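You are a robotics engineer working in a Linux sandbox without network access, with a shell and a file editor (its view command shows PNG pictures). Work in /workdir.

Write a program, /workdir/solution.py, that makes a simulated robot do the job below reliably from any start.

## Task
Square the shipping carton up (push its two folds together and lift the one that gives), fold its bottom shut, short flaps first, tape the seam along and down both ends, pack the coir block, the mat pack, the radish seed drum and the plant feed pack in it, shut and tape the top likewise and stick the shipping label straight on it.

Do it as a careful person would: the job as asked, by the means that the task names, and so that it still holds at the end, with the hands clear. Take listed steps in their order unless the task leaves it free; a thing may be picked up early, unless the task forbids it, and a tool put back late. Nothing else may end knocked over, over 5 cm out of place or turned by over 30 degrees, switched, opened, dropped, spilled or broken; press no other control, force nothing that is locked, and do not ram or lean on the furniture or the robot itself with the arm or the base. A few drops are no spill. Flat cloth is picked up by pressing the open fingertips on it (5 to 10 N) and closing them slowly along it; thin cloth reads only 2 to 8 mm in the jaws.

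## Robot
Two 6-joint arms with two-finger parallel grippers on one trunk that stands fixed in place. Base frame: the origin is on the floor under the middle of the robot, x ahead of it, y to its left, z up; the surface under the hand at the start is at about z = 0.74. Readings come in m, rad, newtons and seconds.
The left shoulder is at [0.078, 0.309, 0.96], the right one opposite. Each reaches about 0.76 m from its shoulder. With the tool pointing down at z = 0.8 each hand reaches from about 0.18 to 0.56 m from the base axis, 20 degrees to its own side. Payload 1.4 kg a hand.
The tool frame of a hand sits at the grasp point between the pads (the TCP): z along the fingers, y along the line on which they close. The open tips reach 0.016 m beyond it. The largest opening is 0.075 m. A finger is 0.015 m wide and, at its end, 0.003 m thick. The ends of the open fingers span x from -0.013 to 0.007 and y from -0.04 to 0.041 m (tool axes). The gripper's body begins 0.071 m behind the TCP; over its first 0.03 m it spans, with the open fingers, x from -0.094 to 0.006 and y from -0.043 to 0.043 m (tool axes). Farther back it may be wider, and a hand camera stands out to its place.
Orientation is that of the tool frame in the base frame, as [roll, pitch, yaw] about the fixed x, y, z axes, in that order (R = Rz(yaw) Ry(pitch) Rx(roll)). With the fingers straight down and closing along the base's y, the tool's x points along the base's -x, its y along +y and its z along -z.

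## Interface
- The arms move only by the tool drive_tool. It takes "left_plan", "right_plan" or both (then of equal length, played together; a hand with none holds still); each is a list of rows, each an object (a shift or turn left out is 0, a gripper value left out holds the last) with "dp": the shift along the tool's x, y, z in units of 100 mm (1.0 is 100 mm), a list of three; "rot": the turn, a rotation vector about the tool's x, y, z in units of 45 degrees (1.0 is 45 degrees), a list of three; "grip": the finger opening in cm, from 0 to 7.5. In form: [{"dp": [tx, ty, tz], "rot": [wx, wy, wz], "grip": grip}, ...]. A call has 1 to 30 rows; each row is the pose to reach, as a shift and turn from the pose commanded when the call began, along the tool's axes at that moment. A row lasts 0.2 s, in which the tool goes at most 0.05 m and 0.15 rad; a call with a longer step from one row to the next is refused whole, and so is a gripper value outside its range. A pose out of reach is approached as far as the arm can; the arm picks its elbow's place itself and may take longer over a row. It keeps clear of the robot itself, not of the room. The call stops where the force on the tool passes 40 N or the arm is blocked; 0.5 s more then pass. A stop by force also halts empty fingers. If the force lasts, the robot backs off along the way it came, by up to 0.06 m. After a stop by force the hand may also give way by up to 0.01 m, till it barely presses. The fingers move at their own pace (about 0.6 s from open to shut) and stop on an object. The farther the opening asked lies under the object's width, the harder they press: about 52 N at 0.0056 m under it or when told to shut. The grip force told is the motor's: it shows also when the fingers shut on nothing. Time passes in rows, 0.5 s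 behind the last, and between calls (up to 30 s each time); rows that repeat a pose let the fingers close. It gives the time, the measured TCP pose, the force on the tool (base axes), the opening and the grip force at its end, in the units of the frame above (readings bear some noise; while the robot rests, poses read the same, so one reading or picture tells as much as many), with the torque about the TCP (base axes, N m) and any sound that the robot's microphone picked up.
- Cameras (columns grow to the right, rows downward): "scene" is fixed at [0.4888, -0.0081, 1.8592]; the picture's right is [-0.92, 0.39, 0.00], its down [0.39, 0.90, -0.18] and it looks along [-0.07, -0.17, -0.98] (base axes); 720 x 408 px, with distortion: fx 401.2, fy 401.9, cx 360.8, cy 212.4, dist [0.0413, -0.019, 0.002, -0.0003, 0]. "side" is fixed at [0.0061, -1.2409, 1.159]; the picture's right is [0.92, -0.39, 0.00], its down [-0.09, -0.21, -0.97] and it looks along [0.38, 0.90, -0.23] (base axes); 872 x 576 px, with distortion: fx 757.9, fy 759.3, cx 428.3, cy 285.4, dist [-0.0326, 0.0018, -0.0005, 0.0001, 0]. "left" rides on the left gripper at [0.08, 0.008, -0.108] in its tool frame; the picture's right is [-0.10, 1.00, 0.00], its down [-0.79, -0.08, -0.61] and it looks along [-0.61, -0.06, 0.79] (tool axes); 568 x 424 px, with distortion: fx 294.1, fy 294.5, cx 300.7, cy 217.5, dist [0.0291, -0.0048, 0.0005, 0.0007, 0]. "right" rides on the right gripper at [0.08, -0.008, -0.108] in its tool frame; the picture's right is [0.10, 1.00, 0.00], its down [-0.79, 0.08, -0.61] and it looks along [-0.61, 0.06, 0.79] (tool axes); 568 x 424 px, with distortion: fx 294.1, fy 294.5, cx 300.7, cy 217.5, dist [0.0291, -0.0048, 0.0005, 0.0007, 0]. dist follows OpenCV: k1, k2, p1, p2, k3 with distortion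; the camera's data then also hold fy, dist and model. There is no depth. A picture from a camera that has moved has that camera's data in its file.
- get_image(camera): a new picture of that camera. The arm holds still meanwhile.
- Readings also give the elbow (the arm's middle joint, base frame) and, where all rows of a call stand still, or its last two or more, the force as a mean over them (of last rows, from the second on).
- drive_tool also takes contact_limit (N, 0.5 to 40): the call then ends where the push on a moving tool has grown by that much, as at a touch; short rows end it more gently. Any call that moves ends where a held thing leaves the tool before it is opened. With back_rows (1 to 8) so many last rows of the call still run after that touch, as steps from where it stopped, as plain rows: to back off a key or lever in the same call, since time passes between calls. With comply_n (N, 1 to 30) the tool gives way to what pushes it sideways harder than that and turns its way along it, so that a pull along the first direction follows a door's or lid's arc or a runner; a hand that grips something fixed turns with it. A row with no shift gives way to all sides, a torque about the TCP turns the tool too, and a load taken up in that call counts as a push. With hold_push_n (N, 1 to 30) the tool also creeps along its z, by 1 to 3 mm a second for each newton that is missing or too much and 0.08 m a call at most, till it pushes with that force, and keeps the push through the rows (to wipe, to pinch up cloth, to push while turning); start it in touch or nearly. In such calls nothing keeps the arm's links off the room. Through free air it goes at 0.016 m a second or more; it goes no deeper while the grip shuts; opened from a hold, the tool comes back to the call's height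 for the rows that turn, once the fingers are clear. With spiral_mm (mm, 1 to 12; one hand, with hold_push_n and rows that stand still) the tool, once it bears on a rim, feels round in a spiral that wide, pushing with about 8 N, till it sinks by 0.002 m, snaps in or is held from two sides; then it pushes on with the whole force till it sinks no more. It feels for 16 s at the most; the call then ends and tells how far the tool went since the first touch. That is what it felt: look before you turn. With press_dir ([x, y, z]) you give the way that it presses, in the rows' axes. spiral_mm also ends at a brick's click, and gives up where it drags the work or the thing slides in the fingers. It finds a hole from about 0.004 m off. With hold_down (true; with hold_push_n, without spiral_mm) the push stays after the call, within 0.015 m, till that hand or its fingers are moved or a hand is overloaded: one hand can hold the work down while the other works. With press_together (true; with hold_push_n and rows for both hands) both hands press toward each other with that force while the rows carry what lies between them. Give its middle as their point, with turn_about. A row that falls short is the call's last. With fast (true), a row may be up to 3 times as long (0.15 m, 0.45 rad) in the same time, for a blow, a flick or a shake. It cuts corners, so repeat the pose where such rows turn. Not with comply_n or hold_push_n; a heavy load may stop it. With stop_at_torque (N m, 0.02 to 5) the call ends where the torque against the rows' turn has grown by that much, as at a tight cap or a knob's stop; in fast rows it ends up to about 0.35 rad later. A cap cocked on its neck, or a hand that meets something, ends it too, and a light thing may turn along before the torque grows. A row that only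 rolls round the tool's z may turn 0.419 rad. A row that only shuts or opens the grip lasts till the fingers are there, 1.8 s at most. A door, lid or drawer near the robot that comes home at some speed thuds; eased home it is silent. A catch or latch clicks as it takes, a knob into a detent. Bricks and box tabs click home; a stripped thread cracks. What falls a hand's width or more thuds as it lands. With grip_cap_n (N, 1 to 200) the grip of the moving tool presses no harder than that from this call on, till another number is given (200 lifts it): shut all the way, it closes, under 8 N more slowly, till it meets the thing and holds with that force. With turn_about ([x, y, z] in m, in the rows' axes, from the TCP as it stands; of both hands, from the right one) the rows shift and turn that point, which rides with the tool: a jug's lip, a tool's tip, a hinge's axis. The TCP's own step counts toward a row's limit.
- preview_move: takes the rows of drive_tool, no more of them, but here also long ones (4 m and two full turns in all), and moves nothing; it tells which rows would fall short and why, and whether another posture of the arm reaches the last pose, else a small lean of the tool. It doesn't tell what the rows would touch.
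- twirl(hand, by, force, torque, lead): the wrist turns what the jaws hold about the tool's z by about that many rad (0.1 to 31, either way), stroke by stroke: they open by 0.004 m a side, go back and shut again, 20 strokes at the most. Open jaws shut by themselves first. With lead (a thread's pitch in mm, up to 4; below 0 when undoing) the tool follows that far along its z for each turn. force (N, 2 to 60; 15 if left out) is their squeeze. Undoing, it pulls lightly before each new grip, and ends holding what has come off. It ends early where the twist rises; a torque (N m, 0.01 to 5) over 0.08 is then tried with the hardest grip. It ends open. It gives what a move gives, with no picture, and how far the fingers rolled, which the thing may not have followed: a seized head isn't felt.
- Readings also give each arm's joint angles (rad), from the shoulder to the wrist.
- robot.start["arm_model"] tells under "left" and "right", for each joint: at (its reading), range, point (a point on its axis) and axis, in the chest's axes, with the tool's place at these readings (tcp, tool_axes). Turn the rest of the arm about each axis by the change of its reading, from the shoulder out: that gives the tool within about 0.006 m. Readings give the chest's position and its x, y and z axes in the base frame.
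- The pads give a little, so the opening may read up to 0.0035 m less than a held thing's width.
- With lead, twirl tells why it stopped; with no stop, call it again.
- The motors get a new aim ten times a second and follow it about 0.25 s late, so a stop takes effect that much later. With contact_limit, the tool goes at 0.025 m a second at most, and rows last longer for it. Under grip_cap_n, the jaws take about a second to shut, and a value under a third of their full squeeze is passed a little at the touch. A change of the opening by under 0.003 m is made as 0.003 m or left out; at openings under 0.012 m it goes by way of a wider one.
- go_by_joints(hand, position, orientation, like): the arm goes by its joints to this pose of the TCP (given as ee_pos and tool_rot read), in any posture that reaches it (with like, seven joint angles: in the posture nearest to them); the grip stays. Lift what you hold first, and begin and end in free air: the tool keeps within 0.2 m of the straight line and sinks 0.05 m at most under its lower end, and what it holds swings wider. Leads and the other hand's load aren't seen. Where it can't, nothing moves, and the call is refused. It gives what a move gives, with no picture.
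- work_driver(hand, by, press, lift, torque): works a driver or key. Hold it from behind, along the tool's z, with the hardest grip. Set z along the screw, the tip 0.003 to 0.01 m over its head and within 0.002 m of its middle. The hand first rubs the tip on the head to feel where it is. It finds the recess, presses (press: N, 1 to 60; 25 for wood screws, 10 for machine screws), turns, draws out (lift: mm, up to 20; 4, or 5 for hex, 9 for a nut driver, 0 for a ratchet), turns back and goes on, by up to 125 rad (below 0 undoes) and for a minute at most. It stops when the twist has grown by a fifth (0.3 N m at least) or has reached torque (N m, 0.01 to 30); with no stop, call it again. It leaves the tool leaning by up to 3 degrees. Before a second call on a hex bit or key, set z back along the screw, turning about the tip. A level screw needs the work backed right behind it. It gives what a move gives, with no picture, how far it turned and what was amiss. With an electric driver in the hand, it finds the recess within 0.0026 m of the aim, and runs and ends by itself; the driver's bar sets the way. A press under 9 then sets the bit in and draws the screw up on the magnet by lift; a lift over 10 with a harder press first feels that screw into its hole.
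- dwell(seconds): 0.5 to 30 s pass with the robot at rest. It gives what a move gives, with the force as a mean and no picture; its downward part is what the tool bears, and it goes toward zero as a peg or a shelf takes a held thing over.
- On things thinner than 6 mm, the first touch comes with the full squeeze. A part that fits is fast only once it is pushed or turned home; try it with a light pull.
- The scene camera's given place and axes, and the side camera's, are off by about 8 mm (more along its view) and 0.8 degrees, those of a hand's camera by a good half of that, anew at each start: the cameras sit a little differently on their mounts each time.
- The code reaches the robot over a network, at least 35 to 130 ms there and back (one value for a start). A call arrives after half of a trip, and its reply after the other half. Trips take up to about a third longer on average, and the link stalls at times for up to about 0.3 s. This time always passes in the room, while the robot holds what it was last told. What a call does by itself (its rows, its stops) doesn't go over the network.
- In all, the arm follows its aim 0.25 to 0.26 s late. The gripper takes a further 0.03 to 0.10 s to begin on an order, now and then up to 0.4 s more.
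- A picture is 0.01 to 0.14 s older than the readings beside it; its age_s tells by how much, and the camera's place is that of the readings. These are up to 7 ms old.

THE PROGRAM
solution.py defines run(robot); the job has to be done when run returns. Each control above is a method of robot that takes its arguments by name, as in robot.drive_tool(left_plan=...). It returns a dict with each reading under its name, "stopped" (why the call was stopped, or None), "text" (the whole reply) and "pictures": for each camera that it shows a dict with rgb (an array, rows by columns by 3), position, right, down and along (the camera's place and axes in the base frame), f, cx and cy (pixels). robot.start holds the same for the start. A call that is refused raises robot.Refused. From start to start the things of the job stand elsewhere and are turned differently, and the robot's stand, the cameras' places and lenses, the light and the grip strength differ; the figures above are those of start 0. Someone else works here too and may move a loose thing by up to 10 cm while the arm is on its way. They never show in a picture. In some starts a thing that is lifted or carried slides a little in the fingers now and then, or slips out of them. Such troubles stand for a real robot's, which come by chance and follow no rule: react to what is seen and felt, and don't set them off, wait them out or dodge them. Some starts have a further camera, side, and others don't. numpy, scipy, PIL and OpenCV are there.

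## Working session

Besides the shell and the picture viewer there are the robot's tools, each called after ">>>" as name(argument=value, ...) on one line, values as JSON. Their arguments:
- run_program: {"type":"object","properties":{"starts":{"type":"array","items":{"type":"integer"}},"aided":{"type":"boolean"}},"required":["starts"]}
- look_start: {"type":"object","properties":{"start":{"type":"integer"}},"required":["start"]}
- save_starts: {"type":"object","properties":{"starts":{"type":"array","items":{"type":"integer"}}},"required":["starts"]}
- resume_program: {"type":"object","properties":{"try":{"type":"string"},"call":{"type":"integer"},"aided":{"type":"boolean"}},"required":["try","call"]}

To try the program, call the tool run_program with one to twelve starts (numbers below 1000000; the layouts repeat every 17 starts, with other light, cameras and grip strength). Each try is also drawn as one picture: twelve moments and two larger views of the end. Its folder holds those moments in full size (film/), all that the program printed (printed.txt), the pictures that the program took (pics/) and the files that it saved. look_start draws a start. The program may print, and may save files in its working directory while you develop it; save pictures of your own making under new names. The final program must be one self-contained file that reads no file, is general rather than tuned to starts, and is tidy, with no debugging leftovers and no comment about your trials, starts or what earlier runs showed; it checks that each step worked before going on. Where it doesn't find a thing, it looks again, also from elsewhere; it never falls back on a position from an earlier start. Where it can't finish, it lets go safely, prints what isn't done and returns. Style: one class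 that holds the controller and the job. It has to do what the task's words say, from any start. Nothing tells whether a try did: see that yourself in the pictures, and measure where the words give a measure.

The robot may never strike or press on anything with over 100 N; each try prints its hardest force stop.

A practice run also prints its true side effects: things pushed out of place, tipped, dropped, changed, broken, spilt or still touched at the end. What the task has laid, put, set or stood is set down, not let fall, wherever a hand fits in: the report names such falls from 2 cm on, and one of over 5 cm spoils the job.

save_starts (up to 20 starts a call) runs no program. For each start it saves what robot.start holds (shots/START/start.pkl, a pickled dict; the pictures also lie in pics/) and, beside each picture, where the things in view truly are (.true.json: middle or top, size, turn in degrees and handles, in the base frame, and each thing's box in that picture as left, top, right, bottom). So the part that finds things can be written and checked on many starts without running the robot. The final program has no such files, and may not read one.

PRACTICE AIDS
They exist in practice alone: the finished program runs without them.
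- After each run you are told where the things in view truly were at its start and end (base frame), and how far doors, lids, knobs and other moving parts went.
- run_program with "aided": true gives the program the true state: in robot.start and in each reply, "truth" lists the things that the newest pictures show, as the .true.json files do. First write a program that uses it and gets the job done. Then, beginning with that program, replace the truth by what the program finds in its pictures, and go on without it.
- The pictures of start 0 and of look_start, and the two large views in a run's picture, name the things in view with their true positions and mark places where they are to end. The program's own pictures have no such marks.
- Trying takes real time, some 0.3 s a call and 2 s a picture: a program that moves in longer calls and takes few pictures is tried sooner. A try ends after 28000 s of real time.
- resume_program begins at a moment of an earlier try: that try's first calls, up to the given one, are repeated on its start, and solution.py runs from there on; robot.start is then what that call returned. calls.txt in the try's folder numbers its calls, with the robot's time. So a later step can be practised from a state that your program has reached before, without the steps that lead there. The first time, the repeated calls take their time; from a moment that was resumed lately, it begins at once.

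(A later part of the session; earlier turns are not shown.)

```bash
cd /workdir && cat src/20_vision.py src/40_look.py; cat dev.py drycls.py dry.py; cat mk rs S all21 new.py stop.py
```

```text
# ---------------------------------------------------------------- pictures

def project(view, points):
    """Pixels of points; those behind the camera or far outside its field land outside the picture."""
    local = (points - view.p) @ view.R
    x, y = np.moveaxis(np.clip(local[..., :2] / np.maximum(local[..., 2:], 1e-3), -1.6, 1.6), -1, 0)
    (k1, k2, p1, p2, k3), r2 = view.dist, x * x + y * y
    near = np.minimum(r2, 2.0)
    gain = 1 + near * (k1 + near * (k2 + near * k3))
    bent = np.stack([x * gain + 2 * p1 * x * y + p2 * (r2 + 2 * x * x),
                     y * gain + 2 * p2 * x * y + p1 * (r2 + 2 * y * y)], -1)
    return bent * np.diag(view.K)[:2] + view.K[:2, 2]


def rays(view, pixels):
    flat = cv2.undistortPoints(np.asarray(pixels, float).reshape(-1, 1, 2), view.K, view.dist).reshape(-1, 2)
    return np.c_[flat, np.ones(len(flat))] @ view.R.T


def on_level(view, pixels, z):
    along = rays(view, pixels)
    return view.p + along * ((z - view.p[2]) / np.minimum(along[:, 2:], -0.02))


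def sample(image, pixels):
    """Values of an image at any array of pixels; zero outside it."""
    flat = np.asarray(pixels, np.float32).reshape(-1, 2)
    rows = np.pad(flat, ((0, 256 - len(flat) % 256), (0, 0))).reshape(-1, 256, 2)
    values = cv2.remap(image, rows, None, cv2.INTER_LINEAR).reshape((-1,) + image.shape[2:])
    return values[:len(flat)].reshape(np.shape(pixels)[:-1] + image.shape[2:])


def gripper_outline(grip):
    """Corners of the convex parts of a gripper that its own camera sees, in the tool's axes."""
    parts = [vec(*product((0.008, -0.06), (-0.05, 0.05), (-0.069, -0.125)))]
    for s in (-1, 1):
        a, b, c = s * grip / 2, s * (grip / 2 + 0.003), s * (grip / 2 + 0.027)
        parts.append(vec((0.006, a, 0.017), (0.006, b, 0.017), (-0.012, a, 0.017),
                         *product((0.008, -0.094), (a, c), (-0.062, -0.072))))
    return parts


def tints(rgb):
    """Log brightness, redness and blueness."""
    red, green, blue = np.moveaxis(np.log(rgb.astype(np.float32) + 8), -1, 0)
    return np.stack([red, red - green, blue - green], -1)


def warmth(rgb):
    return np.clip(tints(rgb) @ np.float32((0, 1, -1)), -0.05, 0.65)


def lattice(box, count=2):
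    return box.centre + (np.column_stack(grid(*[np.linspace(-1, 1, count)] * 3)) * box.half) @ box.axes.T


def behind(eye, points, boxes, shrink=0.0004):
    """Which points the boxes hide from an eye."""
    hidden = np.zeros(points.shape[:-1], bool)
    for box in boxes:
        start, along = (eye - box.centre) @ box.axes, (points - eye) @ box.axes + 1e-9
        a, b = (shrink - box.half - start) / along, (box.half - shrink - start) / along
        hidden |= np.minimum(a, b).max(-1) < np.minimum(np.maximum(a, b).min(-1), 1)
    return hidden


def outline(view, boxes, spacing=0.008):
    """Points on the silhouette of boxes: the box, the place in it (from -1 to 1) and the outward way in the picture."""
    which, local, along, outward = [], [], [], []
    for k, box in enumerate(boxes):
        eye = (view.p - box.centre) @ box.axes / box.half
        for axis, s, t in product(range(3), (-1, 1), (-1, 1)):
            a, b, count = s * EYE[axis - 1], t * EYE[axis - 2], int(2 * box.half[axis] / spacing)
            if (eye @ a > 1) != (eye @ b > 1):
                local += [a + b + EYE[axis] * ((2 * n + 1) / count - 1) for n in range(count)]
                which, along = which + [k] * count, along + [box.axes[:, axis]] * count
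                outward += [box.axes @ (a + b)] * count
    which, local = np.array(which), np.array(local)
    points = spots(boxes, which, local)
    away = unit(np.cross(points - view.p, along))
    away *= np.sign((away * outward).sum(1))[:, None]
    pixels = project(view, points)
    normal = unit(project(view, points + 1e-4 * np.array(along)) - pixels)[:, ::-1] * (1, -1)
    normal *= np.sign((normal * (project(view, points + 1e-4 * away) - pixels)).sum(1))[:, None]
    free = ~behind(view.p, 2 * (points + 0.0008 * away) - view.p, boxes)
    return which[free], local[free], normal[free]


def spots(boxes, which, local):
    centre, half, axes = (np.array(part)[which] for part in zip(*boxes))
    return centre + apply(axes, local * half)


def find_steps(view, pixels, normal, reach):
    """How far along each normal the warmth of the card falls off most steeply, and by how much."""
    width = 1 + reach / 12
    offsets = np.arange(-int(reach + 3 * width), int(reach + 3 * width) + 0.1, 0.5)
    line = pixels[:, None] + offsets[:, None] * normal[:, None]
    fall = -gaussian_filter1d(sample(view.warmth, line), 2 * width, order=1) * 5 * width
    valid = minimum_filter1d(sample(view.open, line), int(8 * width))
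    best = np.clip((fall * valid * np.exp(-0.5 * (offsets / reach) ** 2)).argmax(1), 1, len(offsets) - 2)
    a, b, c = (fall[np.arange(len(best)), best + k] for k in (-1, 0, 1))
    peak = valid[np.arange(len(best)), best] * (np.abs(offsets[best]) <= reach)
    return offsets[best] + np.clip((a - c) / np.minimum(a - 2 * b + c, -1e-6) / 4, -1, 1), b * peak


def improve(misses, x, spread, scale, trust=1.0):
    """One robust least-squares step on x, whose parts are known to lie within about spread of zero."""
    miss = misses(x)
    slope = np.column_stack([(misses(x + 1e-3 * step) - miss) / 1e-3 for step in np.diag(spread)])
    step = np.zeros(len(x))
    for _ in range(4):
        weighted = slope.T * trust / (scale ** 2 + (miss + slope @ step) ** 2)
        step = -np.linalg.solve(weighted @ slope + np.eye(len(x)), weighted @ miss + x / spread)
    return x + step * spread

    # ------------------------------------------------------------ looking

    def look(self, camera):
        if camera in SIDE:
            self.wait(0.5)
        return self.view(camera, self.robot.get_image(camera=camera)["pictures"][camera])

    def view(self, camera, picture):
        """A picture with its camera's data and a mask of the pixels that the robot does not hide."""
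        view = Record(camera=camera, maps={}, rgb=np.ascontiguousarray(picture["rgb"], np.uint8),
                      K=vec((picture["f"], 0, picture["cx"]), (0, picture.get("fy", picture["f"]), picture["cy"]), Z),
                      dist=np.array(picture.get("dist", np.zeros(5)), float), p=np.array(picture["position"], float),
                      R=spin(unspin(np.column_stack([picture["right"], picture["down"], picture["along"]]))))
        view.given = view.p, view.R
        if camera in SIDE:
            if camera not in self.lenses:
                p, R = self.read_pose(camera)
                self.lenses[camera] = changed(view, rgb=view.rgb[..., 0] * 0, p=R.T @ (view.p - p), R=R.T @ view.R)
            R = view.R @ self.lenses[camera].R.T
            view.q = inverse(view.p - R @ self.lenses[camera].p, R, camera)[0]
        self.locate(view)
        hidden = np.zeros(view.rgb.shape[:2], np.uint8)
        if camera in SIDE:
            p, R = true_forward(view.q, camera, self.arms[camera].error)
            for part in gripper_outline(self.gap(camera)):
                cv2.fillConvexPoly(hidden, cv2.convexHull(project(view, p + part @ R.T).astype(np.int32)), 1)
            hidden = cv2.dilate(hidden, np.ones((15, 15) if self.mounts[camera].any() else (35, 35), np.uint8))
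        for hand in set(SIDE) - {camera}:
            balls = self.balls(hand, self.joints(hand), self.gap(hand))
            for pixel, depth, radius in zip(project(view, balls[:, :3]), (balls[:, :3] - view.p) @ view.R[:, 2], balls[:, 3]):
                if depth > 0.06:
                    cv2.circle(hidden, pixel.astype(int).tolist(), int(view.K[0, 0] * (radius + 0.01) / depth), 1, -1)
        view.open = np.pad(1 - hidden[3:-3, 3:-3], 3).astype(np.float32)
        view = without(view, ROBOT_BODY[:1])
        return changed(view, tints=relative_tints(view, self.table_z), warmth=warmth(view.rgb))

    def locate(self, view, error=None, mount=None):
        """Sets a view's camera where the calibration says that it is."""
        mount = self.mounts[view.camera] if mount is None else mount
        p, R = view.given
        if view.camera in SIDE:
            lens = self.lenses[view.camera]
            p, R = true_forward(view.q, view.camera, self.arms[view.camera].error if error is None else error)
            p, R = p + R @ lens.p, R @ lens.R
        view.p, view.R = p + R @ mount[:3], R @ spin(mount[3:])
        return view

    def survey_poses(self, hand, count):
        """Varied postures from which a hand's camera sees the flat carton; the first shows the most of it."""
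        carton, lens, random = self.things["carton"], self.lenses[hand], np.random.default_rng(1)
        yaw, tilt, roll, distance, along, across = random.uniform((-180, 0, -180, 0.17, -0.1, -0.06),
                                                                  (180, 50, 180, 0.42, 0.1, 0.06), (6000, 6)).T
        sight = rot(Z, yaw) @ rot(Y, -tilt) @ DOWN @ rot(Z, roll)
        R = sight @ rot(Y, 22)
        p = carton.p + np.c_[along, across] @ carton.R.T[:2] - distance[:, None] * sight[..., 2] - R @ lens.p
        q, room = true_inverse(p, R, hand, self.arms[hand].error)
        rim = vec(*[(a, b, 0) for a in (-0.18, 0.18) for b in (-0.1, 0, 0.1)],
                  *[(a, b, 0) for b in (-0.125, 0.125) for a in (-0.14, 0, 0.14)]) @ carton.R.T + carton.p
        column, row = np.moveaxis(project(lens, (rim - p[:, None]) @ R) - lens.K[:2, 2], -1, 0)
        seen = (np.abs(column + 15) < 250) & (row > -190) & (row < np.minimum(np.abs(column + 15) * 1.5 - 80, 90))
        keep = np.flatnonzero((room > 0.15) & (seen.reshape(-1, 4, 3).any(2).sum(1) >= 3))[:700]
        keep = keep[self.clearance(hand, self.balls(hand, q[keep], 0)) > 0.055]
        if len(keep) < count:
            raise Trouble("the carton cannot be looked at")
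        chosen = [keep[np.argmax(seen[keep].sum(1) - tilt[keep] / 30 - np.abs(q[keep, 5]))]]
        apart = norm((q[:, None][keep] - q[keep]) * vec(2, 2, 2, 1.2, 1.2, 0.8))
        while len(chosen) < count:
            chosen.append(keep[apart[np.searchsorted(keep, chosen)].min(0).argmax()])
        tour = [chosen.pop(0)]
        while chosen:
            chosen.sort(key=lambda k: np.abs(q[k] - q[tour[-1]]).max())
            tour.append(chosen.pop(0))
        return [Way(p[k], R[k], 0.0) for k in tour]

    def calibrate(self, views, loose=0.03):
        """Fits the errors of arms and cameras, the table's height and the flat carton's place to its outline."""
        carton, table_z = self.things["carton"], self.table_z
        plates = list(carton_plates(carton).values())
        arm_spread = np.r_[vec(1, 1, 1, 4, 2, 2) * DEG, [0.005] * 3, [0.6 * DEG] * 3, 0.08]
        usual = vec(0, 0.5, 1.8, 0.84, 1.57, 0)
        mount_spread = np.r_[[0.004] * 3, [0.4 * DEG] * 3]
        spread = np.r_[arm_spread, arm_spread, mount_spread, mount_spread, 2 * mount_spread, [loose] * 3, 3 * loose]

        def adopt(x):
            for hand, error in zip(SIDE, x[:26].reshape(2, 13).copy()):
                error[6:9] += forward(usual, hand)[0] - true_forward(usual, hand, error * (np.arange(13) // 3 != 2))[0]
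                self.arms[hand].error = error
            self.mounts = dict(zip(self.mounts, x[26:44].reshape(3, 6)))
            self.table_z = table_z + x[46]
            self.things["carton"] = changed(carton, p=carton.p + x[44:47], R=spin(x[47] * Z) @ carton.R)
            for view in views:
                self.locate(view)
            return self.things["carton"]

        def misses(x):
            now = adopt(x)
            return np.concatenate([((project(view, now.p + points @ now.R.T) - found) * normal).sum(1)
                                   for view, points, found, normal in matches])

        x = np.zeros(len(spread))
        for reach in (80, 60, 40, 25, 12, 6, 4, 3):
            now, matches = adopt(x), []
            boxes = placed(plates, now.p, now.R)
            for view in views:
                which, local, normal = outline(view, boxes)
                pixels = project(view, spots(boxes, which, local))
                offset, fall = find_steps(view, pixels, normal, reach if view.camera in SIDE else min(reach, 10))
                good = fall > 0.2
                matches.append((view, spots(plates, which, local)[good], (pixels + offset[:, None] * normal)[good], normal[good]))
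            x = improve(misses, x, spread, reach / 4, 0.15)
        return np.mean(np.abs(misses(x)) < 1.5)

    def aim_camera(self, hand, point, sight, distance):
        """Turns a hand's camera on a point, along about that line of sight."""
        random = np.random.default_rng(self.seed)
        off = random.normal(0, 1, (3000, 3)) * random.uniform(0, 0.4, (3000, 1))
        line, far = unit(unit(sight) + off), random.uniform(0.85, 1.5, 3000)
        R = leaning(heading(line), np.arccos(-line[:, 2]) / DEG, heading(line) + random.normal(0, 50, 3000)) @ rot(Y, 26)
        p = point - (distance * far)[:, None] * line - R @ self.lenses[hand].p
        cost = (norm(off) / 0.3) ** 2 + (3 * far - 3) ** 2 + 0.5 * np.abs(inverse(p, R, hand)[0][:, 5])
        self.travel(**{hand: self.rate(hand, p[:, None], R[:, None], 0.0, cost, ample=0.06)[0].ways[0]._replace(grip=0.0)})



# ======== DEV ========
import pickle, time, traceback, zlib
LOG = None
def log(*a):
    global LOG
    if LOG is None: LOG = open('log.txt', 'w')
    if not QUIET: print(*[np.round(x, 3).tolist() if isinstance(x, (np.ndarray, float, tuple, list)) else x for x in a], file=LOG, flush=True)
QUIET = []
mm = lambda v: ','.join(str(int(round(x * 1000))) for x in v)
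NAMES = {'gun': 'green tape gun', 'feeder': 'label feeder', 'carton': 'shipping carton'}
class Spy:
    def __init__(s, robot): s.r = robot; s.n = 0; s.T = {}; s.start = robot.start; s.Refused = robot.Refused; s.now = {}; s.fake = type(robot).__name__ == 'Fake'; s.take(robot.start)
    def take(s, r):
        s.now = {t['name'].replace('shipping carton ', ''): t | {'n': s.n} for t in r.get('truth') or []}; s.T.update(s.now)
    def __getattr__(s, k):
        def f(**kw):
            s.n += 1; r = getattr(s.r, k)(**kw); s.take(r); return r
        return f
def true_thing(T, k):
    t = T.get(NAMES.get(k, k))
    if not t: return None
    R = rot(Z, t['yaw'] + 90 * (k in ('feeder', 'leaflet'))); p = vec(*t['centre'][:2], t['foot_top_z'][0])
    if k == 'carton': return Record(kind=k, angle=2, flaps={}, R=R, p=p + .006 * Z + 0.075 * R[:, 0])
    return Record(kind=k, p=vec(*t['handles'][0]) if k == 'gun' else p - R @ vec(0.0965 * (k == 'leaflet'), 0, 0), R=R)
class Dev(Packer):
    def rehearse(s, *a):
        QUIET.append(1)
        try: return super().rehearse(*a)
        finally: QUIET.pop()
    def imagine(s, states):
        r = s.rehearsal; a = r.room, r.gap, r.apart; super().imagine(states); r.why = getattr(r, 'why', {})
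        for k, x, y in zip('rga', a, (r.room, r.gap, r.apart)):
            if y < x: r.why[k] = ''.join(h[0] for h in states) + next(' %s:%d' % (f.name, f.lineno) for f in traceback.extract_stack()[::-1] if f.name not in ('imagine', 'move', 'play', 'travel', 'go', 'shift', 'lift_off'))
    def imagine_carton(s):
        r = s.rehearsal; a = r.gap; super().imagine_carton(); r.why = getattr(r, 'why', {})
        if r.gap < a: r.why['c'] = round(r.gap, 3).item(), int(r.carton.angle), mm(r.carton.p)
    def send(s, paths, options):
        try: super().send(paths, options)
        except Trouble: s.tell(paths); raise
    def play(s, states, **o):
        super().play(states, **o); s.rehearsal or s.tell(states)
    def tell(s, paths):
        l = s.reading; o = ''
        for h in paths:
            a, b = s.pose(h), s.aim(h)
            o += f" {h[0].upper()} {mm(a.p)} e{mm(a.p - b.p)} r{norm(unspin(a.R @ b.R.T)) / DEG:.0f} F{mm(vec(*l[h + '_ft_force']) / 1000)} g{1000 * s.gap(h):.0f}"
            L = s.arms[h].load; t = L and s.robot.now.get(NAMES.get(L.thing.kind, L.thing.kind))
            if t:
                R = a.R @ L.R.T; p = a.p - R @ L.p
                o += f" [{mm((t['handles'][0] - p if L.thing.kind == 'gun' else t['centre'] - p - R[:, 2] * GOODS[L.thing.kind][2] / 2) @ R)} t{t['tilt']}" + (f" c{mm((t['centre'] - p) @ R)}]" if L.thing.kind == 'gun' else ']')
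        log(f" {s.robot.n} {l['clock']:.0f}s{o}")
        for k, v in l.items():
            if not (k.startswith(('left_', 'right_', 'chest')) or k in ('text', 'clock', 'pictures', 'truth', 'arm_model') or 'joints allow' in k or 'stopped in' in k or 'stops so far' in k or v is None or v == 'rip'): log('    !', k, ':', str(v))
        s.box()
    def box(s):
        T = s.robot.T; f = lambda k: '%d' % T[k]['now'] if k in T else '.'
        o = ' '.join(e[0] + ':' + ','.join(f(f'{w} {e} flap') for w in ('left', 'right', 'front', 'back')) for e in ('bottom', 'top')) + ' w' + f('left wall' if 'left wall' in T else 'right wall')
        b = T.get('shipping carton')
        if b: o += f" {b['centre']} y{b['yaw']:.0f} t{b['tilt']}"
        if T and o != getattr(s, '_o', None): log('      box', o)
        s._o = o
    def tell_spot(s, k, f, sure):
        t = true_thing(s.robot.T, k); o = f"{k[:4]} {f.score:.2f}/{f.seen:.1f}" + ' NO' * (not sure)
        per = 360 if k in ('gun', 'feeder') else 180 if k not in GOODS or GOODS[k][0] > GOODS[k][1] else 1e-3 if 'drum' in k else 90
        return o + ('' if not f.score else f" err {mm((f.p - t.p) @ t.R)} {wrap(heading(f.R[:, 0]) - heading(t.R[:, 0]), per):.0f}" if t else f" at {mm(f.p[:2])} {heading(f.R[:, 0]):.0f}")
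    def tell_carton(s, c):
        T = {k: t for k, t in s.robot.T.items() if t.get('n', 0) > s.robot.n - 6}; P = dict(zip(carton_plates(c), placed(carton_plates(c).values(), c.p, c.R)))
        E = [P[w].centre - T[n]['centre'] for w in WALLS for n in [w + ' wall' if w != 'front' else 'shipping carton'] if n in T]; s.box()
        return (f"{c.score:.2f}/{c.count} at {mm(c.p)} y{heading(c.R[:, 0]):.0f} w{c.angle:.0f} " + ' '.join(','.join('%d' % c.flaps.get((w, e), 0) for w in ('left', 'right', 'front', 'back')) for e in (-1, 1))
                + (f" err {mm(np.mean(E, 0))} max {np.abs(E).max() * 1000:.0f}" if E else ''))
    def where(s, e): return ' '.join(f.name + ':%d' % f.lineno for f in traceback.extract_tb(e.__traceback__)[1:])
    def look(s, camera):
        v = super().look(camera); s.keep(v); return v
    def keep(s, v):
        if not s.robot.fake: open(f'view{s.robot.n:04d}_{v.camera}.pk', 'wb').write(zlib.compress(pickle.dumps((changed(v, tints=None, warmth=None, maps={}), s.state() | {'T': s.robot.T})), 1))
    def pic(s, *cs):
        for c in cs:
            try: s.robot.get_image(camera=c)
            except s.robot.Refused: pass
        s.box()
    def state(s): return {k: v for k, v in vars(s).items() if k not in ('robot', 'first_view', 'reading')} | {'zones': {}, 'reading': {k: v for k, v in s.reading.items() if k.startswith(('left_', 'right_', 'clock'))}}
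    def mark(s, name):
        if 'side' in s.robot.start['pictures'] or getattr(s, '_side', 0): s._side = 1; s.pic('side')
        log('==', s.robot.n, name); open(f'mark_{s.robot.n}.pk', 'wb').write(zlib.compress(pickle.dumps((s.robot.n, name, s.state(), s.robot.T))))
        if globals().get('STOP', '~') in name: raise SystemError('stop')
def run(robot):
    t0 = time.time(); spy = Spy(robot); C = globals().get('Dry', Dev)
    try:
        if 'STATE' in globals():
            s = C.__new__(C); spy.n, name, st, T = pickle.loads(zlib.decompress(STATE)); vars(s).update(globals().get('NEW', {}) | st); s.robot = spy; spy.T = T
            if spy.fake:
                for h in SIDE: robot.setp(h, *s.arms[h].command); robot.st[h + '_finger_gap'] = s.gap(h)
            if s.work: s.zones['work'] = s.rehearse(Packer.closing_steps, s.work)
            else: s.plan_work()
            s.work_on()
        else:
            s = C(spy); s.keep(s.first_view); s.do_job()
        s.stow(*SIDE); log('DONE')
    except Exception as e:
        log('EXC', repr(e), Dev.where(0, e)); s.pic('side', 'scene')
    finally:
        log('real', round(time.time() - t0), 'cpu', round(time.process_time()), 'clock', s.reading['clock'])
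class Dry(Dev):
    """no vision: everything is where it is believed to be"""
    def survey(s):
        s.table_z,th=pickle.load(open('/workdir/scenes.pk','rb'))[s.robot.r.n]; s.things=dict(th); s.table=s.things.pop('table'); s.stow(*SIDE)
        for h in SIDE: s.survey_poses(h,12)
    def observe(s,before):
        for hand in sorted(SIDE, key=lambda hand: s.aim(hand).p[2]): s.watch(hand)
    def confirm(s,name,*h): return s.things[name]
    def grasp(s,hand,name,hold,width,force=200): s._w=width; super().grasp(hand,name,hold,width,force); s._w=0
    def set_grip(s,hand,opening,force=200):
        super().set_grip(hand,opening,force)
        if opening==0 and not s.rehearsal: s.reading[hand+'_finger_gap']=s.robot.r.st[hand+'_finger_gap']=getattr(s,'_w',0)
    def joints(s,hand): return s.arms[hand].q if len(s.arms)==2 else super().joints(hand)
    def box(s): pass
#!/usr/bin/env python3
"""dry.py [start] : runs solution.py on a purely kinematic stand-in"""
import sys,os,runpy,pickle,json,glob
exec(open('/workdir/src/00_geometry.py').read())
class Fake:
    class Refused(Exception): pass
    def __init__(s,n):
        s.start=pickle.load(open(f'/workdir/shots/{n}/start.pkl','rb'))
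        s.start['truth']=sum([json.load(open(f))['things'] for f in glob.glob(f'/workdir/shots/{n}/pics/*.true.json')],[])
        s.n=n; s.st=dict(s.start); s.calls=0
    def setp(s,h,p,R):
        s.st[h+'_ee_pos']=list(p); s.st[h+'_tool_rot']=list(Rotation.from_matrix(R).as_euler('xyz'))
    def drive_tool(s,left_plan=None,right_plan=None,**kw):
        s.calls+=1
        for h,pl in (('left',left_plan),('right',right_plan)):
            if not pl: continue
            p=np.array(s.st[h+'_ee_pos']); R=Rotation.from_euler('xyz',s.st[h+'_tool_rot']).as_matrix(); a=np.zeros(3); B=np.eye(3)
            for r in pl:
                a1=np.array(r.get('dp',[0,0,0]))/10; B1=spin(np.array(r.get('rot',[0,0,0]))*np.pi/4)
                if np.linalg.norm(a1-a)>0.05 or np.linalg.norm(unspin(B.T@B1))>0.15: raise s.Refused('step')
                a,B=a1,B1
                if 'grip' in r: s.st[h+'_finger_gap']=r['grip']/100
            s.setp(h,p+R@a,R@B)
        s.st['clock']=round(s.st['clock']+0.5+0.2*len(left_plan or right_plan),1)
        return dict(s.st)
    def go_by_joints(s,hand,position,orientation,like=None):
        s.setp(hand,np.array(position),Rotation.from_euler('xyz',orientation).as_matrix()); return dict(s.st)
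    def dwell(s,seconds): return dict(s.st)
    def get_image(s,camera): return {'pictures':s.start['pictures'],'stopped':None,'truth':s.start['truth']}
for n in sys.argv[1].split(','):
    os.makedirs(f'/tmp/dry/{n}',exist_ok=True); os.chdir(f'/tmp/dry/{n}'); os.system('rm -f *; cat '+os.environ.get('SOL','/workdir/solution.py')+' /workdir/drycls.py > sol.py')
    import importlib.util as U; sp=U.spec_from_file_location('sol','sol.py'); m=sys.modules['sol']=U.module_from_spec(sp); sp.loader.exec_module(m)
    f=Fake(int(n)); m.run(f); L=open('log.txt').read().split('\n'); print(n,f.calls,sum(l.startswith('>>') for l in L),'steps',*L[-3:-1],*[l[:150] for l in L if l.startswith('TROUBLE')][:2])
#!/bin/bash
# mk STARTS|- job files : builds the dev solution.py and dry-runs it
cd /workdir; cat src/[0-8]*.py > lib.py; cat lib.py dev.py ${@:2} > solution.py; [ $1 = - ] && python3 -m py_compile solution.py || ./dry.py $1 2>&1 | tail -${TAIL:-6}
#!/usr/bin/env python3
# rs RUN MARK : writes st.py (state for a resume) and tells the call number
import sys,pickle,glob,zlib
d=glob.glob(f'/workdir/runs/{sys.argv[1]}*')[0]; b=open(f'{d}/mark_{sys.argv[2]}.pk','rb').read()
open('/workdir/st.py','w').write(f'STATE={b!r}\n'); print(d,'call',pickle.loads(zlib.decompress(b))[0])
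#!/bin/bash
# S [run] : step-level log of the last (or given) run
d=$(ls -d /workdir/runs/${1:-}* | tail -1); grep -E "^(>>|==|TROUBLE|EXC|DONE|real)|   (carton|confirm|guesses|work|squaring|calibrated|check)|stopped :" $d/log.txt | sed 's/^== \([0-9]*\).*/   =\1/; s/(the readings are from after the stop)//; s/play:[0-9]* //g; s/send:[0-9]* *//g; s/a move was cut short: //' | grep -v "! stopped" | cut -c1-${CUT:-170}
#!/bin/bash
# dry-runs all arrangements
export OMP_NUM_THREADS=1 OPENBLAS_NUM_THREADS=1
export SOL=/tmp/drysol.py; cat src/[0-8]*.py dev.py $@ > $SOL; (./dry.py 0,2,4,6,8,10,12,14,16,28,35 > /tmp/o1 2>&1 & ./dry.py 1,3,5,7,9,11,13,15,23,32 > /tmp/o2 2>&1; wait); sort -n /tmp/o1 /tmp/o2 | grep -v ^While | sed 's/real [0-9]* //; s/work_on:[0-9]* //g; s/do_job:[0-9]* //' | cut -c1-${CUT:-230}
NEW={'seed':0,'heard':'','roller_error':ZERO}
STOP='packing the mat'
```

```bash
cd /workdir && cat ed.py && python3 - <<'E'
from ed import *
put('confirm','''    def confirm(self, name, *hands):
        """Just before hands meet a thing, looks whether it is still there."""
        known = self.things[name]
        if self.rehearsal:
            return known
        views = [self.look(camera) for camera in (*hands, "scene")]
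        if name == "carton":
            found = self.fit_carton(views, known, (10, 5, 3))
            log('   confirm', self.tell_carton(found))
            if found.count > 40 and (found.score < 0.35 or norm(found.p - known.p) > 0.01):
                raise Trouble("the carton has moved")
            return known
        found = trace(views[0], known) if name in GOODS else None
        log('   confirm', found and self.tell_spot(name, changed(found, seen=1), found.score > 0.85))
        if found and found.score > 0.85:
            self.things[name] = found
        elif not self.spot(name, views, 0.16):
            self.tries[name] += 1
            if self.tries[name] % 2:
                self.missed = name
                raise Trouble(f"the {name} is not where it was")
        elif norm(self.things[name].p - known.p) > 0.02:
            raise Trouble(f"the {name} has moved")
        return self.things[name]
''')
E
echo "STOP='folding the top'" > stop.py; ./mk - st.py new.py
```

```text
import glob
def sub(old,new,n=1):
    F=[f for f in glob.glob('/workdir/src/*.py')+['/workdir/dev.py'] if old in open(f).read()]
    c=sum(open(f).read().count(old) for f in F)
    if c!=n: print('!!! MATCHES',c,old[:70]); return
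    for f in F: t=open(f).read(); open(f,'w').write(t.replace(old,new))
def put(name,new):
    """replaces a whole def"""
    import re
    for f in glob.glob('/workdir/src/*.py'):
        t=open(f).read(); m=re.search(r'^( *)def '+name+r'\(.*\n((\1 .*)?\n)*',t,re.M)
        if m:
            old=m.group(0).rstrip('\n'); new=new.strip('\n')
            open(f,'w').write(t.replace(old,new) if new else t.replace(m.group(0),'')); return
    print('!!! NO DEF',name)
```

>>> resume_program(try="063_start5", call=439, aided=true)

```text
start 5: the program ran to its end; ended at 1189 s after 253 calls; force stops 0; side effects: plant feed pack was let fall 2 cm into its place; picture: runs/065_start5/film.png
truly, at the start (base frame, m): shipping carton middle [0.406, 0.003, 0.746], turned -92.0 degrees; coir block middle [0.597, 0.152, 0.76], turned 82.0 degrees; shipping carton inside top [0.361, 0.005, 0.822], turned -92.0 degrees; mat pack middle [0.628, 0.032, 0.758], turned -19.0 degrees; radish seed drum middle [0.606, -0.323, 0.766], turned 131.0 degrees; plant feed pack middle [0.614, -0.239, 0.765], turned -28.0 degrees; shipping label middle [0.417, 0.313, 0.819], turned -92.0 degrees; green tape gun middle [0.447, -0.461, 0.773], turned 2.0 degrees; shipping carton left bottom flap middle [0.322, 0.037, 0.752], turned to 0.0 degrees (shut 90.0, open 0.0); shipping carton front bottom flap middle [0.317, 0.007, 0.746], turned to 0.0 degrees (shut 90.0, open 0.0); shipping carton left wall middle [0.407, 0.033, 0.752], turned to 2.0 degrees (shut 90.0, open 0.0); label feeder middle [0.443, 0.312, 0.781], turned -92.0 degrees; shipping carton left top flap middle [0.492, 0.03, 0.752], turned to 0.0 degrees (shut 90.0, open 0.0); shipping carton back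 bottom flap middle [0.311, -0.143, 0.755], turned to 0.0 degrees (shut 90.0, open 0.0); shipping carton front top flap middle [0.494, 0.0, 0.746], turned to 0.0 degrees (shut 90.0, open 0.0); shipping carton back wall middle [0.4, -0.147, 0.755], turned to 178.0 degrees (shut 90.0, open 0.0)
truly, at the end (base frame, m): shipping carton middle [0.399, -0.107, 0.796], turned 158.0 degrees; coir block middle [0.481, -0.079, 0.767], turned 68.0 degrees; shipping carton inside top [0.428, -0.036, 0.752], turned 158.0 degrees; radish seed drum middle [0.434, -0.01, 0.77], turned 84.0 degrees; shipping label middle [0.417, 0.313, 0.819], turned -92.0 degrees; label feeder middle [0.443, 0.312, 0.781], turned -92.0 degrees
truly, parts that move: shipping carton left bottom flap turns from 90 (shut) to 0 (open) degrees: 0 at the start, 0 to 89.9 on the way, 89.8 at the end; shipping carton front bottom flap turns from 90 (shut) to 0 (open) degrees: 0 at the start, 0 to 90.2 on the way, 90.1 at the end; shipping carton left wall turns from 90 (shut) to 0 (open) degrees: 2 at the start, 2 to 89.7 on the way, 89.6 at the end; shipping carton left top flap turns from 90 (shut) to 0 (open) degrees: 0 at the start, -0.4 to 135.1 on the way, 87.5 at the end; shipping carton back bottom flap turns from 90 (shut) to 0 (open) degrees: 0 at the start, 0 to 90.2 on the way, 90.1 at the end; shipping carton front top flap turns from 90 (shut) to 0 (open) degrees: 0 at the start, -1.1 to 90.3 on the way, 52.8 at the end; shipping carton back wall turns from 90 (shut) to 0 (open) degrees: 178 at the start, 90.3 to 178 on the way, 90.4 at the end; shipping carton right top flap turns from 90 (shut) to 0 (open) degrees: 1.1 at the start, -7.4 to 134.4 on the way, 87.5 at the end
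While taping the top: the roller is not where it should be.
```

```bash
cd /workdir && ./S
```

```text
>> packing the mat pack
   confirm mat  1.00/1.0 err 4,2,-2 -1
   confirm 0.75/213 at 426,-29,795 y90 w89 90,90,90,90 1,2,-1,1 err 1,3,-1 max 4
   carton 0.85/490 at 426,-27,796 y91 w89 90,90,90,90 0,6,-2,2 err 0,4,0 max 4
   =465
>> packing the coir block
   confirm coir 1.00/1.0 err 12,6,-2 -1
   confirm 0.59/170 at 421,-26,798 y87 w89 90,90,90,90 -3,5,0,2 err -4,4,2 max 11
   carton 0.85/501 at 426,-27,796 y91 w89 90,90,90,90 0,6,-2,2 err 0,4,0 max 4
   =491
>> packing the radish seed drum
   confirm radi 0.99/1.0 err -5,4,-2 0
   confirm 0.83/260 at 428,-25,796 y91 w89 90,90,90,90 0,0,0,1 err 2,5,0 max 6
   guesses [0.7, 0.7, 0.7, 0.7]
   carton 0.70/498 at 426,-29,795 y91 w89 90,90,90,90 1,5,-1,3 err 2,2,-1 max 4
   =518
>> packing the plant feed pack
   confirm plan 1.00/1.0 err 5,1,-2 -1
   confirm 0.87/231 at 426,-27,795 y91 w89 90,90,90,90 0,0,-1,2 err 2,4,-1 max 5
   guesses [0.74, 0.74, 0.74, 0.74]
   carton 0.74/479 at 425,-30,795 y91 w89 90,90,90,90 1,2,0,2 err 1,2,-1 max 3
   =544
>> folding the top's short flaps
   confirm 0.86/272 at 423,-27,794 y90 w89 90,90,90,90 0,1,0,0 err -1,4,-2 max 6
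   carton 0.87/498 at 426,-28,795 y91 w89 90,90,90,90 81,82,0,0 err 2,3,-1 max 3
   =568
>> standing the carton top up at -24 degrees
   confirm 0.96/198 at 425,-28,796 y90 w89 90,90,90,90 81,82,-1,1 err 1,3,0 max 4
   carton 0.92/486 at 427,-34,795 y155 w89 90,90,90,90 81,82,0,0 err 0,3,-1 max 4
   =586
>> folding the top's long flaps
   confirm 0.83/318 at 427,-35,795 y155 w89 90,90,90,90 81,82,0,0 err 0,3,-1 max 4
   carton 0.93/464 at 428,-33,795 y157 w89 90,90,90,90 82,80,53,52 err 1,2,-1 max 4
   =610
>> taping the top
   confirm None
   confirm 0.93/176 at 427,-34,794 y157 w89 90,90,90,90 82,80,51,52 err 0,1,-2 max 3
   check roller [0.0, -0.007, -0.003] 0.96426135
TROUBLE the roller is not where it should be tape:1872 hold_flaps:1446 sight_roller:1526
   carton 0.95/464 at 426,-33,797 y157 w89 90,90,90,90 83,82,54,53 err -1,3,1 max 5
EXC Trouble('the gun is nowhere to be seen') work_on:1971 hunt:1076
real 482 cpu 27 clock 1188.2
```

View /workdir/runs/065_start5/film.png

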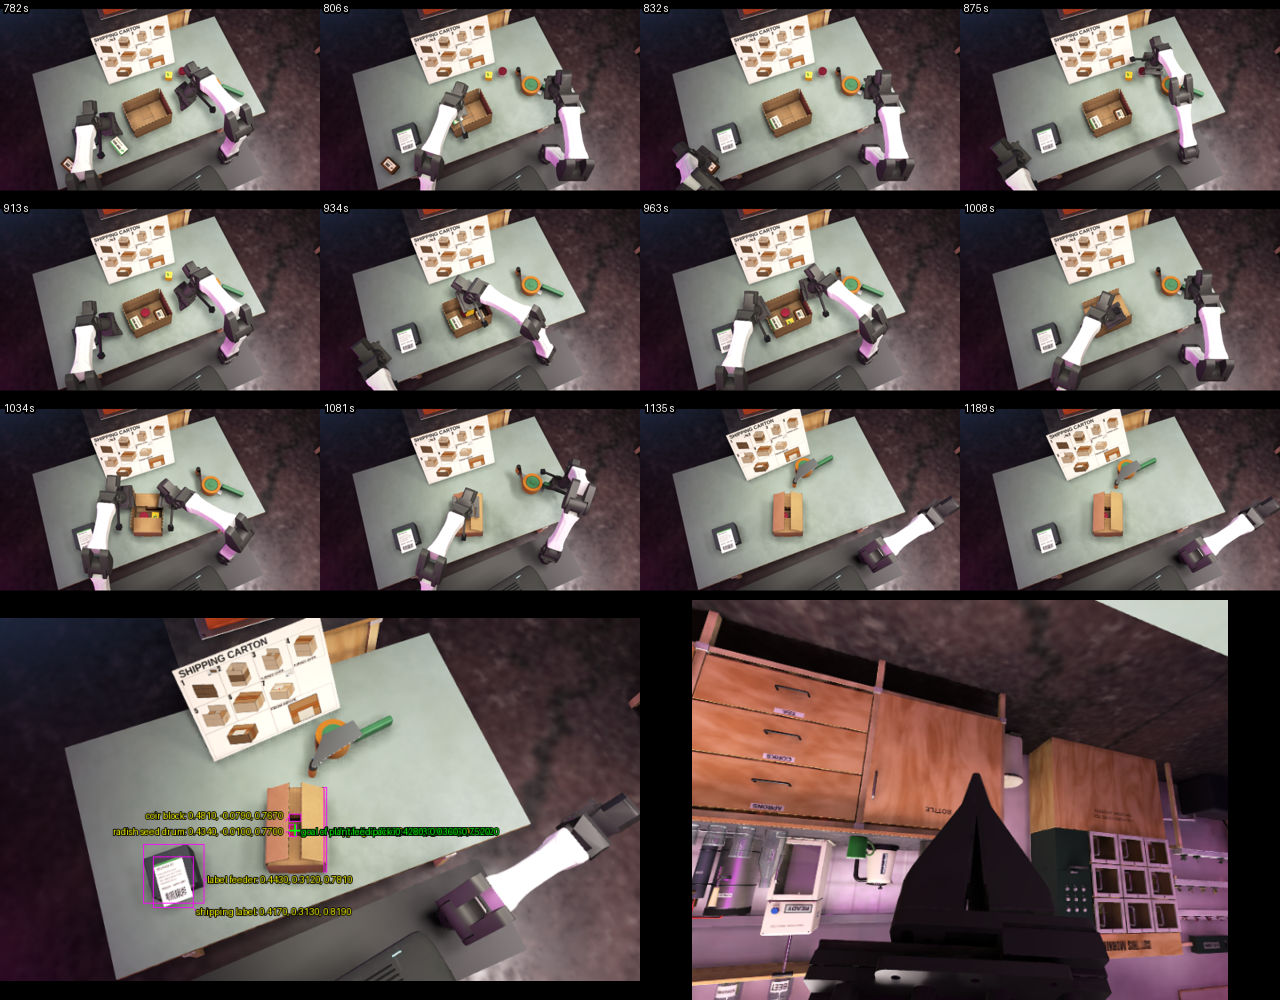

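```bash
cd /workdir && grep -n -A60 ">> taping the top" runs/065_start5/log.txt | cut -c1-200 | head -90
```

```text
204:>> taping the top
205- 611 1071s R 403,-518,829 e0,-1,-2 r0 F-6,6,1 g61
206-   confirm None
207-   spot gun 0.95/1.0 err 4,2,-2 1
208- 615 1074s R 407,-513,769 e0,1,-2 r0 F-1,-1,3 g61
209- 616 1075s R 405,-512,770 e-2,2,-1 r1 F-1,0,-4 g61
210- 617 1076s R 406,-512,771 e-2,2,0 r0 F0,0,0 g22
211- 618 1078s R 405,-512,817 e-2,2,-4 r1 F0,1,-8 g22 [-5,-4,2 t1 c89,15,3]
212- 619 1080s L 391,-19,922 e-3,0,-3 r1 F-6,8,-2 g75
213-   confirm 0.93/176 at 427,-34,794 y157 w89 90,90,90,90 82,80,51,52 err 0,1,-2 max 3
214- 626 1090s R 553,-85,1105 e-1,0,-4 r1 F-10,-2,-8 g22 [1,3,10 t91 c94,18,8]
215- 627 1091s R 553,-85,1111 e-1,1,2 r1 F-3,-1,-7 g22 [1,4,10 t91 c96,19,8]
216-   check roller [0.0, -0.007, -0.003] 0.96426135
217-TROUBLE the roller is not where it should be tape:1872 hold_flaps:1446 sight_roller:1526
218- 630 1094s R 554,-84,1115 e0,1,3 r1 F3,1,-6 g22 [2,4,10 t92 c95,19,7]
219- 631 1095s R 551,-85,1153 e-2,0,1 r1 F-12,-1,-10 g22 [0,3,9 t92 c94,18,6]
220- 633 1102s R 521,-425,949 e0,0,0 r0 F-1,0,-1 g0 [104,-23,-242 t176 c199,-25,-235]
221-    ! stopped : stopped in row 7 (right hand): the held thing left the tool; the commanded pose is now the measured one
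222-    ! heard : thud
223- 634 1103s R 522,-418,955 e1,7,6 r3 F1,0,-2 g52 [84,-10,-248 t174 c179,-11,-245]
224- 635 1104s L 393,-20,925 e0,-1,0 r1 F3,-4,1 g75 R 522,-418,955 e0,0,0 r0 F2,-2,0 g52
225- 636 1105s R 522,-418,955 e0,0,0 r0 F3,-2,0 g52
226- 637 1107s R 520,-424,984 e-1,1,-5 r1 F-1,1,-3 g52
227- 638 1108s L 392,-21,925 e-1,-1,0 r1 F0,-1,0 g75 R 518,-423,982 e-2,1,-2 r1 F0,0,3 g52
228- 639 1109s L 392,-21,925 e-1,-1,0 r1 F0,0,-1 g75
229- 640 1110s L 388,-13,965 e-5,7,0 r2 F-3,1,-4 g75
230- 642 1114s R 312,-394,1033 e-3,0,1 r0 F4,-2,4 g52
231- 643 1118s L 311,384,1010 e-13,-5,-2 r2 F4,0,4 g75
232- 644 1120s L 348,120,965 e4,-2,-2 r1 F-7,2,-3 g0
233- 645 1124s R 351,-191,953 e-3,-1,-3 r1 F-8,1,-2 g0
234-   carton 0.95/464 at 426,-33,797 y157 w89 90,90,90,90 83,82,54,53 err -1,3,1 max 5
235-   spot gun 0.48/0.2 NO err -31,51,6 98
236-   spot gun 0.44/0.3 NO err -6,33,6 -46
237- 651 1131s L 152,545,1016 e-1,-1,2 r2 F2,4,2 g0
238- 652 1135s R 117,-576,1032 e0,0,2 r1 F2,-3,5 g0
239-   spot gun 0.49/0.2 NO err 32,-16,6 -29
240- 654 1138s R 432,-380,938 e-2,1,-4 r2 F-10,0,-3 g0
241-   spot gun 0.53/0.2 NO err -13,24,6 -18
242-   spot gun 0.49/0.2 NO err 54,-21,6 -30
243- 657 1141s R 311,-492,950 e-3,-2,-1 r1 F8,-4,2 g0
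244-   spot gun 0.54/0.3 NO err -2,15,6 -1
245-   spot gun 0.50/0.3 NO err 33,-46,6 -101
246- 660 1145s R 289,-282,938 e-2,-1,0 r0 F6,0,1 g0
247-   spot gun 0.50/0.2 NO err 5,21,6 9
248-   spot gun 0.50/0.3 NO err 33,-50,6 -101
249- 663 1148s R 441,-154,952 e-1,1,-2 r0 F-9,-5,-3 g0
250-   spot gun 0.55/0.3 NO err -5,19,6 -21
251-   spot gun 0.49/0.2 NO err 38,-17,6 -31
252- 666 1153s R 170,-559,953 e-2,1,0 r1 F5,-6,2 g0
253-   spot gun 0.00/0.0 NO
254-   spot gun 0.49/0.2 NO err 38,-17,6 -31
255- 669 1159s R 290,-98,942 e1,1,-3 r1 F-4,-5,-2 g0
256-   spot gun 0.46/0.1 NO err 132,-69,6 87
257-   spot gun 0.49/0.2 NO err 19,-21,6 -29
258- 672 1165s R 110,-577,1030 e-6,-2,1 r2 F4,-4,4 g0
259- 673 1169s L 281,110,972 e-3,-1,-1 r2 F-5,5,-4 g0
260-   spot gun 0.42/0.0 NO err 216,24,6 50
261-   spot gun 0.49/0.2 NO err 39,-22,6 -31
262- 676 1172s L 451,155,961 e2,2,-1 r0 F-10,3,-3 g0
263-   spot gun 0.49/0.3 NO err 58,34,6 9
264-   spot gun 0.47/0.2 NO err 19,-21,6 -31
```

```bash
cd /workdir && grep -B6 -A3 "held thing left" runs/06[0-4]*/log.txt | cut -c1-200 | head -40; grep -l "held thing left" runs/*/log.txt; sed -n '630,636p' runs/065_start5/calls.txt | cut -c1-200; ls runs/065_start5 | head -80 | tr '\n' ' '
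```

```text
runs/061_start5/log.txt- 275 506s R 401,-506,829 e1,-1,-2 r0 F-4,6,1 g61
runs/061_start5/log.txt-   spot gun 0.96/1.0 err 4,2,-2 2
runs/061_start5/log.txt- 279 509s R 403,-516,770 e-1,0,-1 r0 F-2,3,2 g61
runs/061_start5/log.txt- 280 510s R 404,-517,770 e0,0,-1 r0 F-3,3,3 g61
runs/061_start5/log.txt- 281 511s R 406,-518,771 e2,-1,-1 r1 F-2,5,3 g22
runs/061_start5/log.txt- 282 514s R 412,-509,834 e0,0,0 r0 F2,1,-1 g0 [-27,-20,-57 t0 c65,3,-64]
runs/061_start5/log.txt:    ! stopped : stopped in row 5 (right hand): the held thing left the tool; the commanded pose is now the measured one
runs/061_start5/log.txt:TROUBLE a move was cut short: stopped in row 5 (right hand): the held thing left the tool; the commanded pose is now the measured one tape:2013 take_gun:1431 move:626 play:1947
runs/061_start5/log.txt- 283 515s L 348,108,1024 e0,-1,-5 r1 F-3,2,-1 g0
runs/061_start5/log.txt- 284 516s L 349,109,1024 e0,0,-5 r1 F-2,0,2 g15
runs/061_start5/log.txt- 285 517s L 357,106,1061 e9,-3,-7 r1 F2,-1,-3 g15
runs/045_start5/log.txt
runs/048_start5/log.txt
runs/061_start5/log.txt
runs/065_start5/log.txt
630 1093.7 s drive_tool
631 1095.3 s drive_tool
632 1099.2 s drive_tool
633 1101.7 s drive_tool
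634 1103.0 s drive_tool
635 1104.3 s drive_tool
636 1105.1 s drive_tool
calls.txt film film.png log.txt mark_465.pk mark_491.pk mark_518.pk mark_544.pk mark_568.pk mark_586.pk mark_610.pk pics printed.txt solution.py view0443_left.pk view0444_scene.pk view0451_left.pk view0452_scene.pk view0461_left.pk view0463_right.pk view0464_scene.pk view0469_left.pk view0470_scene.pk view0477_left.pk view0478_scene.pk view0487_left.pk view0489_right.pk view0490_scene.pk view0495_right.pk view0496_scene.pk view0504_right.pk view0505_scene.pk view0514_left.pk view0516_right.pk view0517_scene.pk view0522_right.pk view0523_scene.pk view0530_right.pk view0531_scene.pk view0540_left.pk view0542_right.pk view0543_scene.pk view0548_left.pk view0550_right.pk view0551_scene.pk view0564_left.pk view0566_right.pk view0567_scene.pk view0572_left.pk view0573_scene.pk view0582_left.pk view0584_right.pk view0585_scene.pk view0590_left.pk view0592_right.pk view0593_scene.pk view0606_left.pk view0608_right.pk view0609_scene.pk view0613_right.pk view0614_scene.pk view0621_left.pk view0622_scene.pk view0624_left.pk view0629_left.pk view0647_left.pk view0649_right.pk view0650_scene.pk view0653_scene.pk view0656_right.pk view0659_right.pk view0662_right.pk view0665_right.pk view0668_right.pk view0671_right.pk view0675_left.pk view0678_left.pk view0681_left.pk view0684_left.pk view0687_left.pk 
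```

```bash
cd /workdir && cat off.py | head -60; python3 - <<'E'
from off import *
s0,e=load('runs/065_start5/view0624_left.pk'); s,v=load('runs/065_start5/view0629_left.pk')
lid=s.lid()
change = np.subtract(*(tints(cv2.GaussianBlur(view.rgb, (3, 3), 0.8)) for view in (v, e)))
m=(np.minimum(norm(change * np.float32((0.4, 1, 1))), 0.6))/0.6*255
m=np.dstack([m]*3).astype(np.uint8)
a=v.rgb.copy()
px=project(e,lid.p+(s.roller()+vec(*product((0,),(-.025,0,.025),(-.012,))))@lid.R.T)
for p in px: cv2.circle(a,p.astype(int).tolist(),2,(255,0,0),-1)
mont([e.rgb,a,m],3)
E
```

```text
"""offline helpers: from off import *"""
import glob,os,json,sys
os.chdir('/workdir')
exec(compile(''.join(open(f).read() for f in sorted(glob.glob('src/[0-8]*.py')))+open('dev.py').read(),'/workdir/lib.py','exec'))
os.system('rm -f v/a.png; cat src/[0-8]*.py dev.py > lib.py')
np.set_printoptions(precision=3,suppress=True,linewidth=200)
def log(*a): print(*[np.round(x,3).tolist() if isinstance(x,(np.ndarray,float)) else x for x in a])
def load(f):
    v,st=pickle.loads(zlib.decompress(open(f,'rb').read())); s=Packer.__new__(Packer); vars(s).update(st)
    for a in s.arms.values(): a.error=np.r_[a.error,0][:13]
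    v.open=v.open.astype(np.float32); v.tints=relative_tints(v,s.table_z); v.maps={}; v.warmth=warmth(v.rgb); s.rehearsal=None
    return s,v
def views(d,cam=''): return sorted(glob.glob(f'runs/{d}/view*{cam}.pk'))
def shot(n):
    return Packer(Record(start=pickle.load(open(f'shots/{n}/start.pkl','rb'))))
def truth(n): return {t['name']:t for f in glob.glob(f'shots/{n}/pics/*.true.json') for t in json.load(open(f))['things']}
def mont(ims,cols,w,out='v/a.png'):
    ims=[cv2.resize(i,(w,int(i.shape[0]*w/i.shape[1])),interpolation=cv2.INTER_AREA if w<i.shape[1] else cv2.INTER_CUBIC) for i in ims]; h=max(i.shape[0] for i in ims)
    ims=[np.pad(i,((0,h-i.shape[0]),(0,0),(0,0))) for i in ims]; ims+=[ims[0]*0]*(-len(ims)%cols)
    cv2.imwrite(out,np.vstack([np.hstack(ims[i:i+cols]) for i in range(0,len(ims),cols)])[...,::-1])
def masked(v):
    im=v.rgb.copy(); cv2.drawContours(im,cv2.findContours(v.open.astype(np.uint8),cv2.RETR_LIST,cv2.CHAIN_APPROX_NONE)[0],-1,(0,255,255),1); return im
def dots(im,P,col=(255,0,0),r=1):
    for p in np.reshape(P,(-1,2)): cv2.circle(im,np.round(p*16).astype(int).tolist(),int(r*16),col,-1,cv2.LINE_AA,4)
    return im
def text(im,t): cv2.putText(im,str(t),(4,22),0,0.7,(255,255,0),2); return im
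def scene(n):
    """a Dev controller for a layout, filled from truth, arms stowed"""
    s=shot(n); s.__class__=Dev; T={k.replace('shipping carton ',''):t for k,t in truth(n).items()}
    s.robot=Record(T=T,fake=True); s.things={k:true_thing(T,k) for k in LOOKS if true_thing(T,k)}; s.table_z=min(t['foot_top_z'][0] for t in T.values() if 'foot_top_z' in t)
    for h in SIDE: s.arms[h].q=vec(-75*DEG,-.35,2,.9,np.pi/2,0)
    return s
SCENES=pickle.load(open('scenes.pk','rb'))
def full(n):
    s=shot(n); s.table_z,th=SCENES[n]; s.things=dict(th); s.table=s.things.pop('table')
    for h in SIDE: s.arms[h].q=vec(-75*DEG,-.35,2,.9,np.pi/2,0)
    return sTraceback (most recent call last):
  File "<stdin>", line 10, in <module>
TypeError: mont() missing 1 required positional argument: 'w'
```

View /workdir/v/a.png

```text
The path /workdir/v/a.png does not exist. Please provide a valid path.
```

```bash
cd /workdir && cat > a.py <<'E'
from off import *
ims=[]
for r,a,b in (('065_start5','0624','0629'),):
  s0,e=load(f'runs/{r}/view{a}_left.pk'); s,v=load(f'runs/{r}/view{b}_left.pk')
  lid=s.lid()
  change = np.subtract(*(tints(cv2.GaussianBlur(view.rgb, (3, 3), 0.8)) for view in (v, e)))
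  m=(np.minimum(norm(change * np.float32((0.4, 1, 1))), 0.6))/0.6*255
  m=np.dstack([m]*3).astype(np.uint8)
  a=v.rgb.copy()
  px=project(e,lid.p+(s.roller()+vec(*product((0,),(-.025,0,.025),(-.012,))))@lid.R.T)
  dots(a,px,r=2)
  ims+=[e.rgb,a,m]
mont(ims,3,520)
E
python3 a.py
```

```text
(no output)
```

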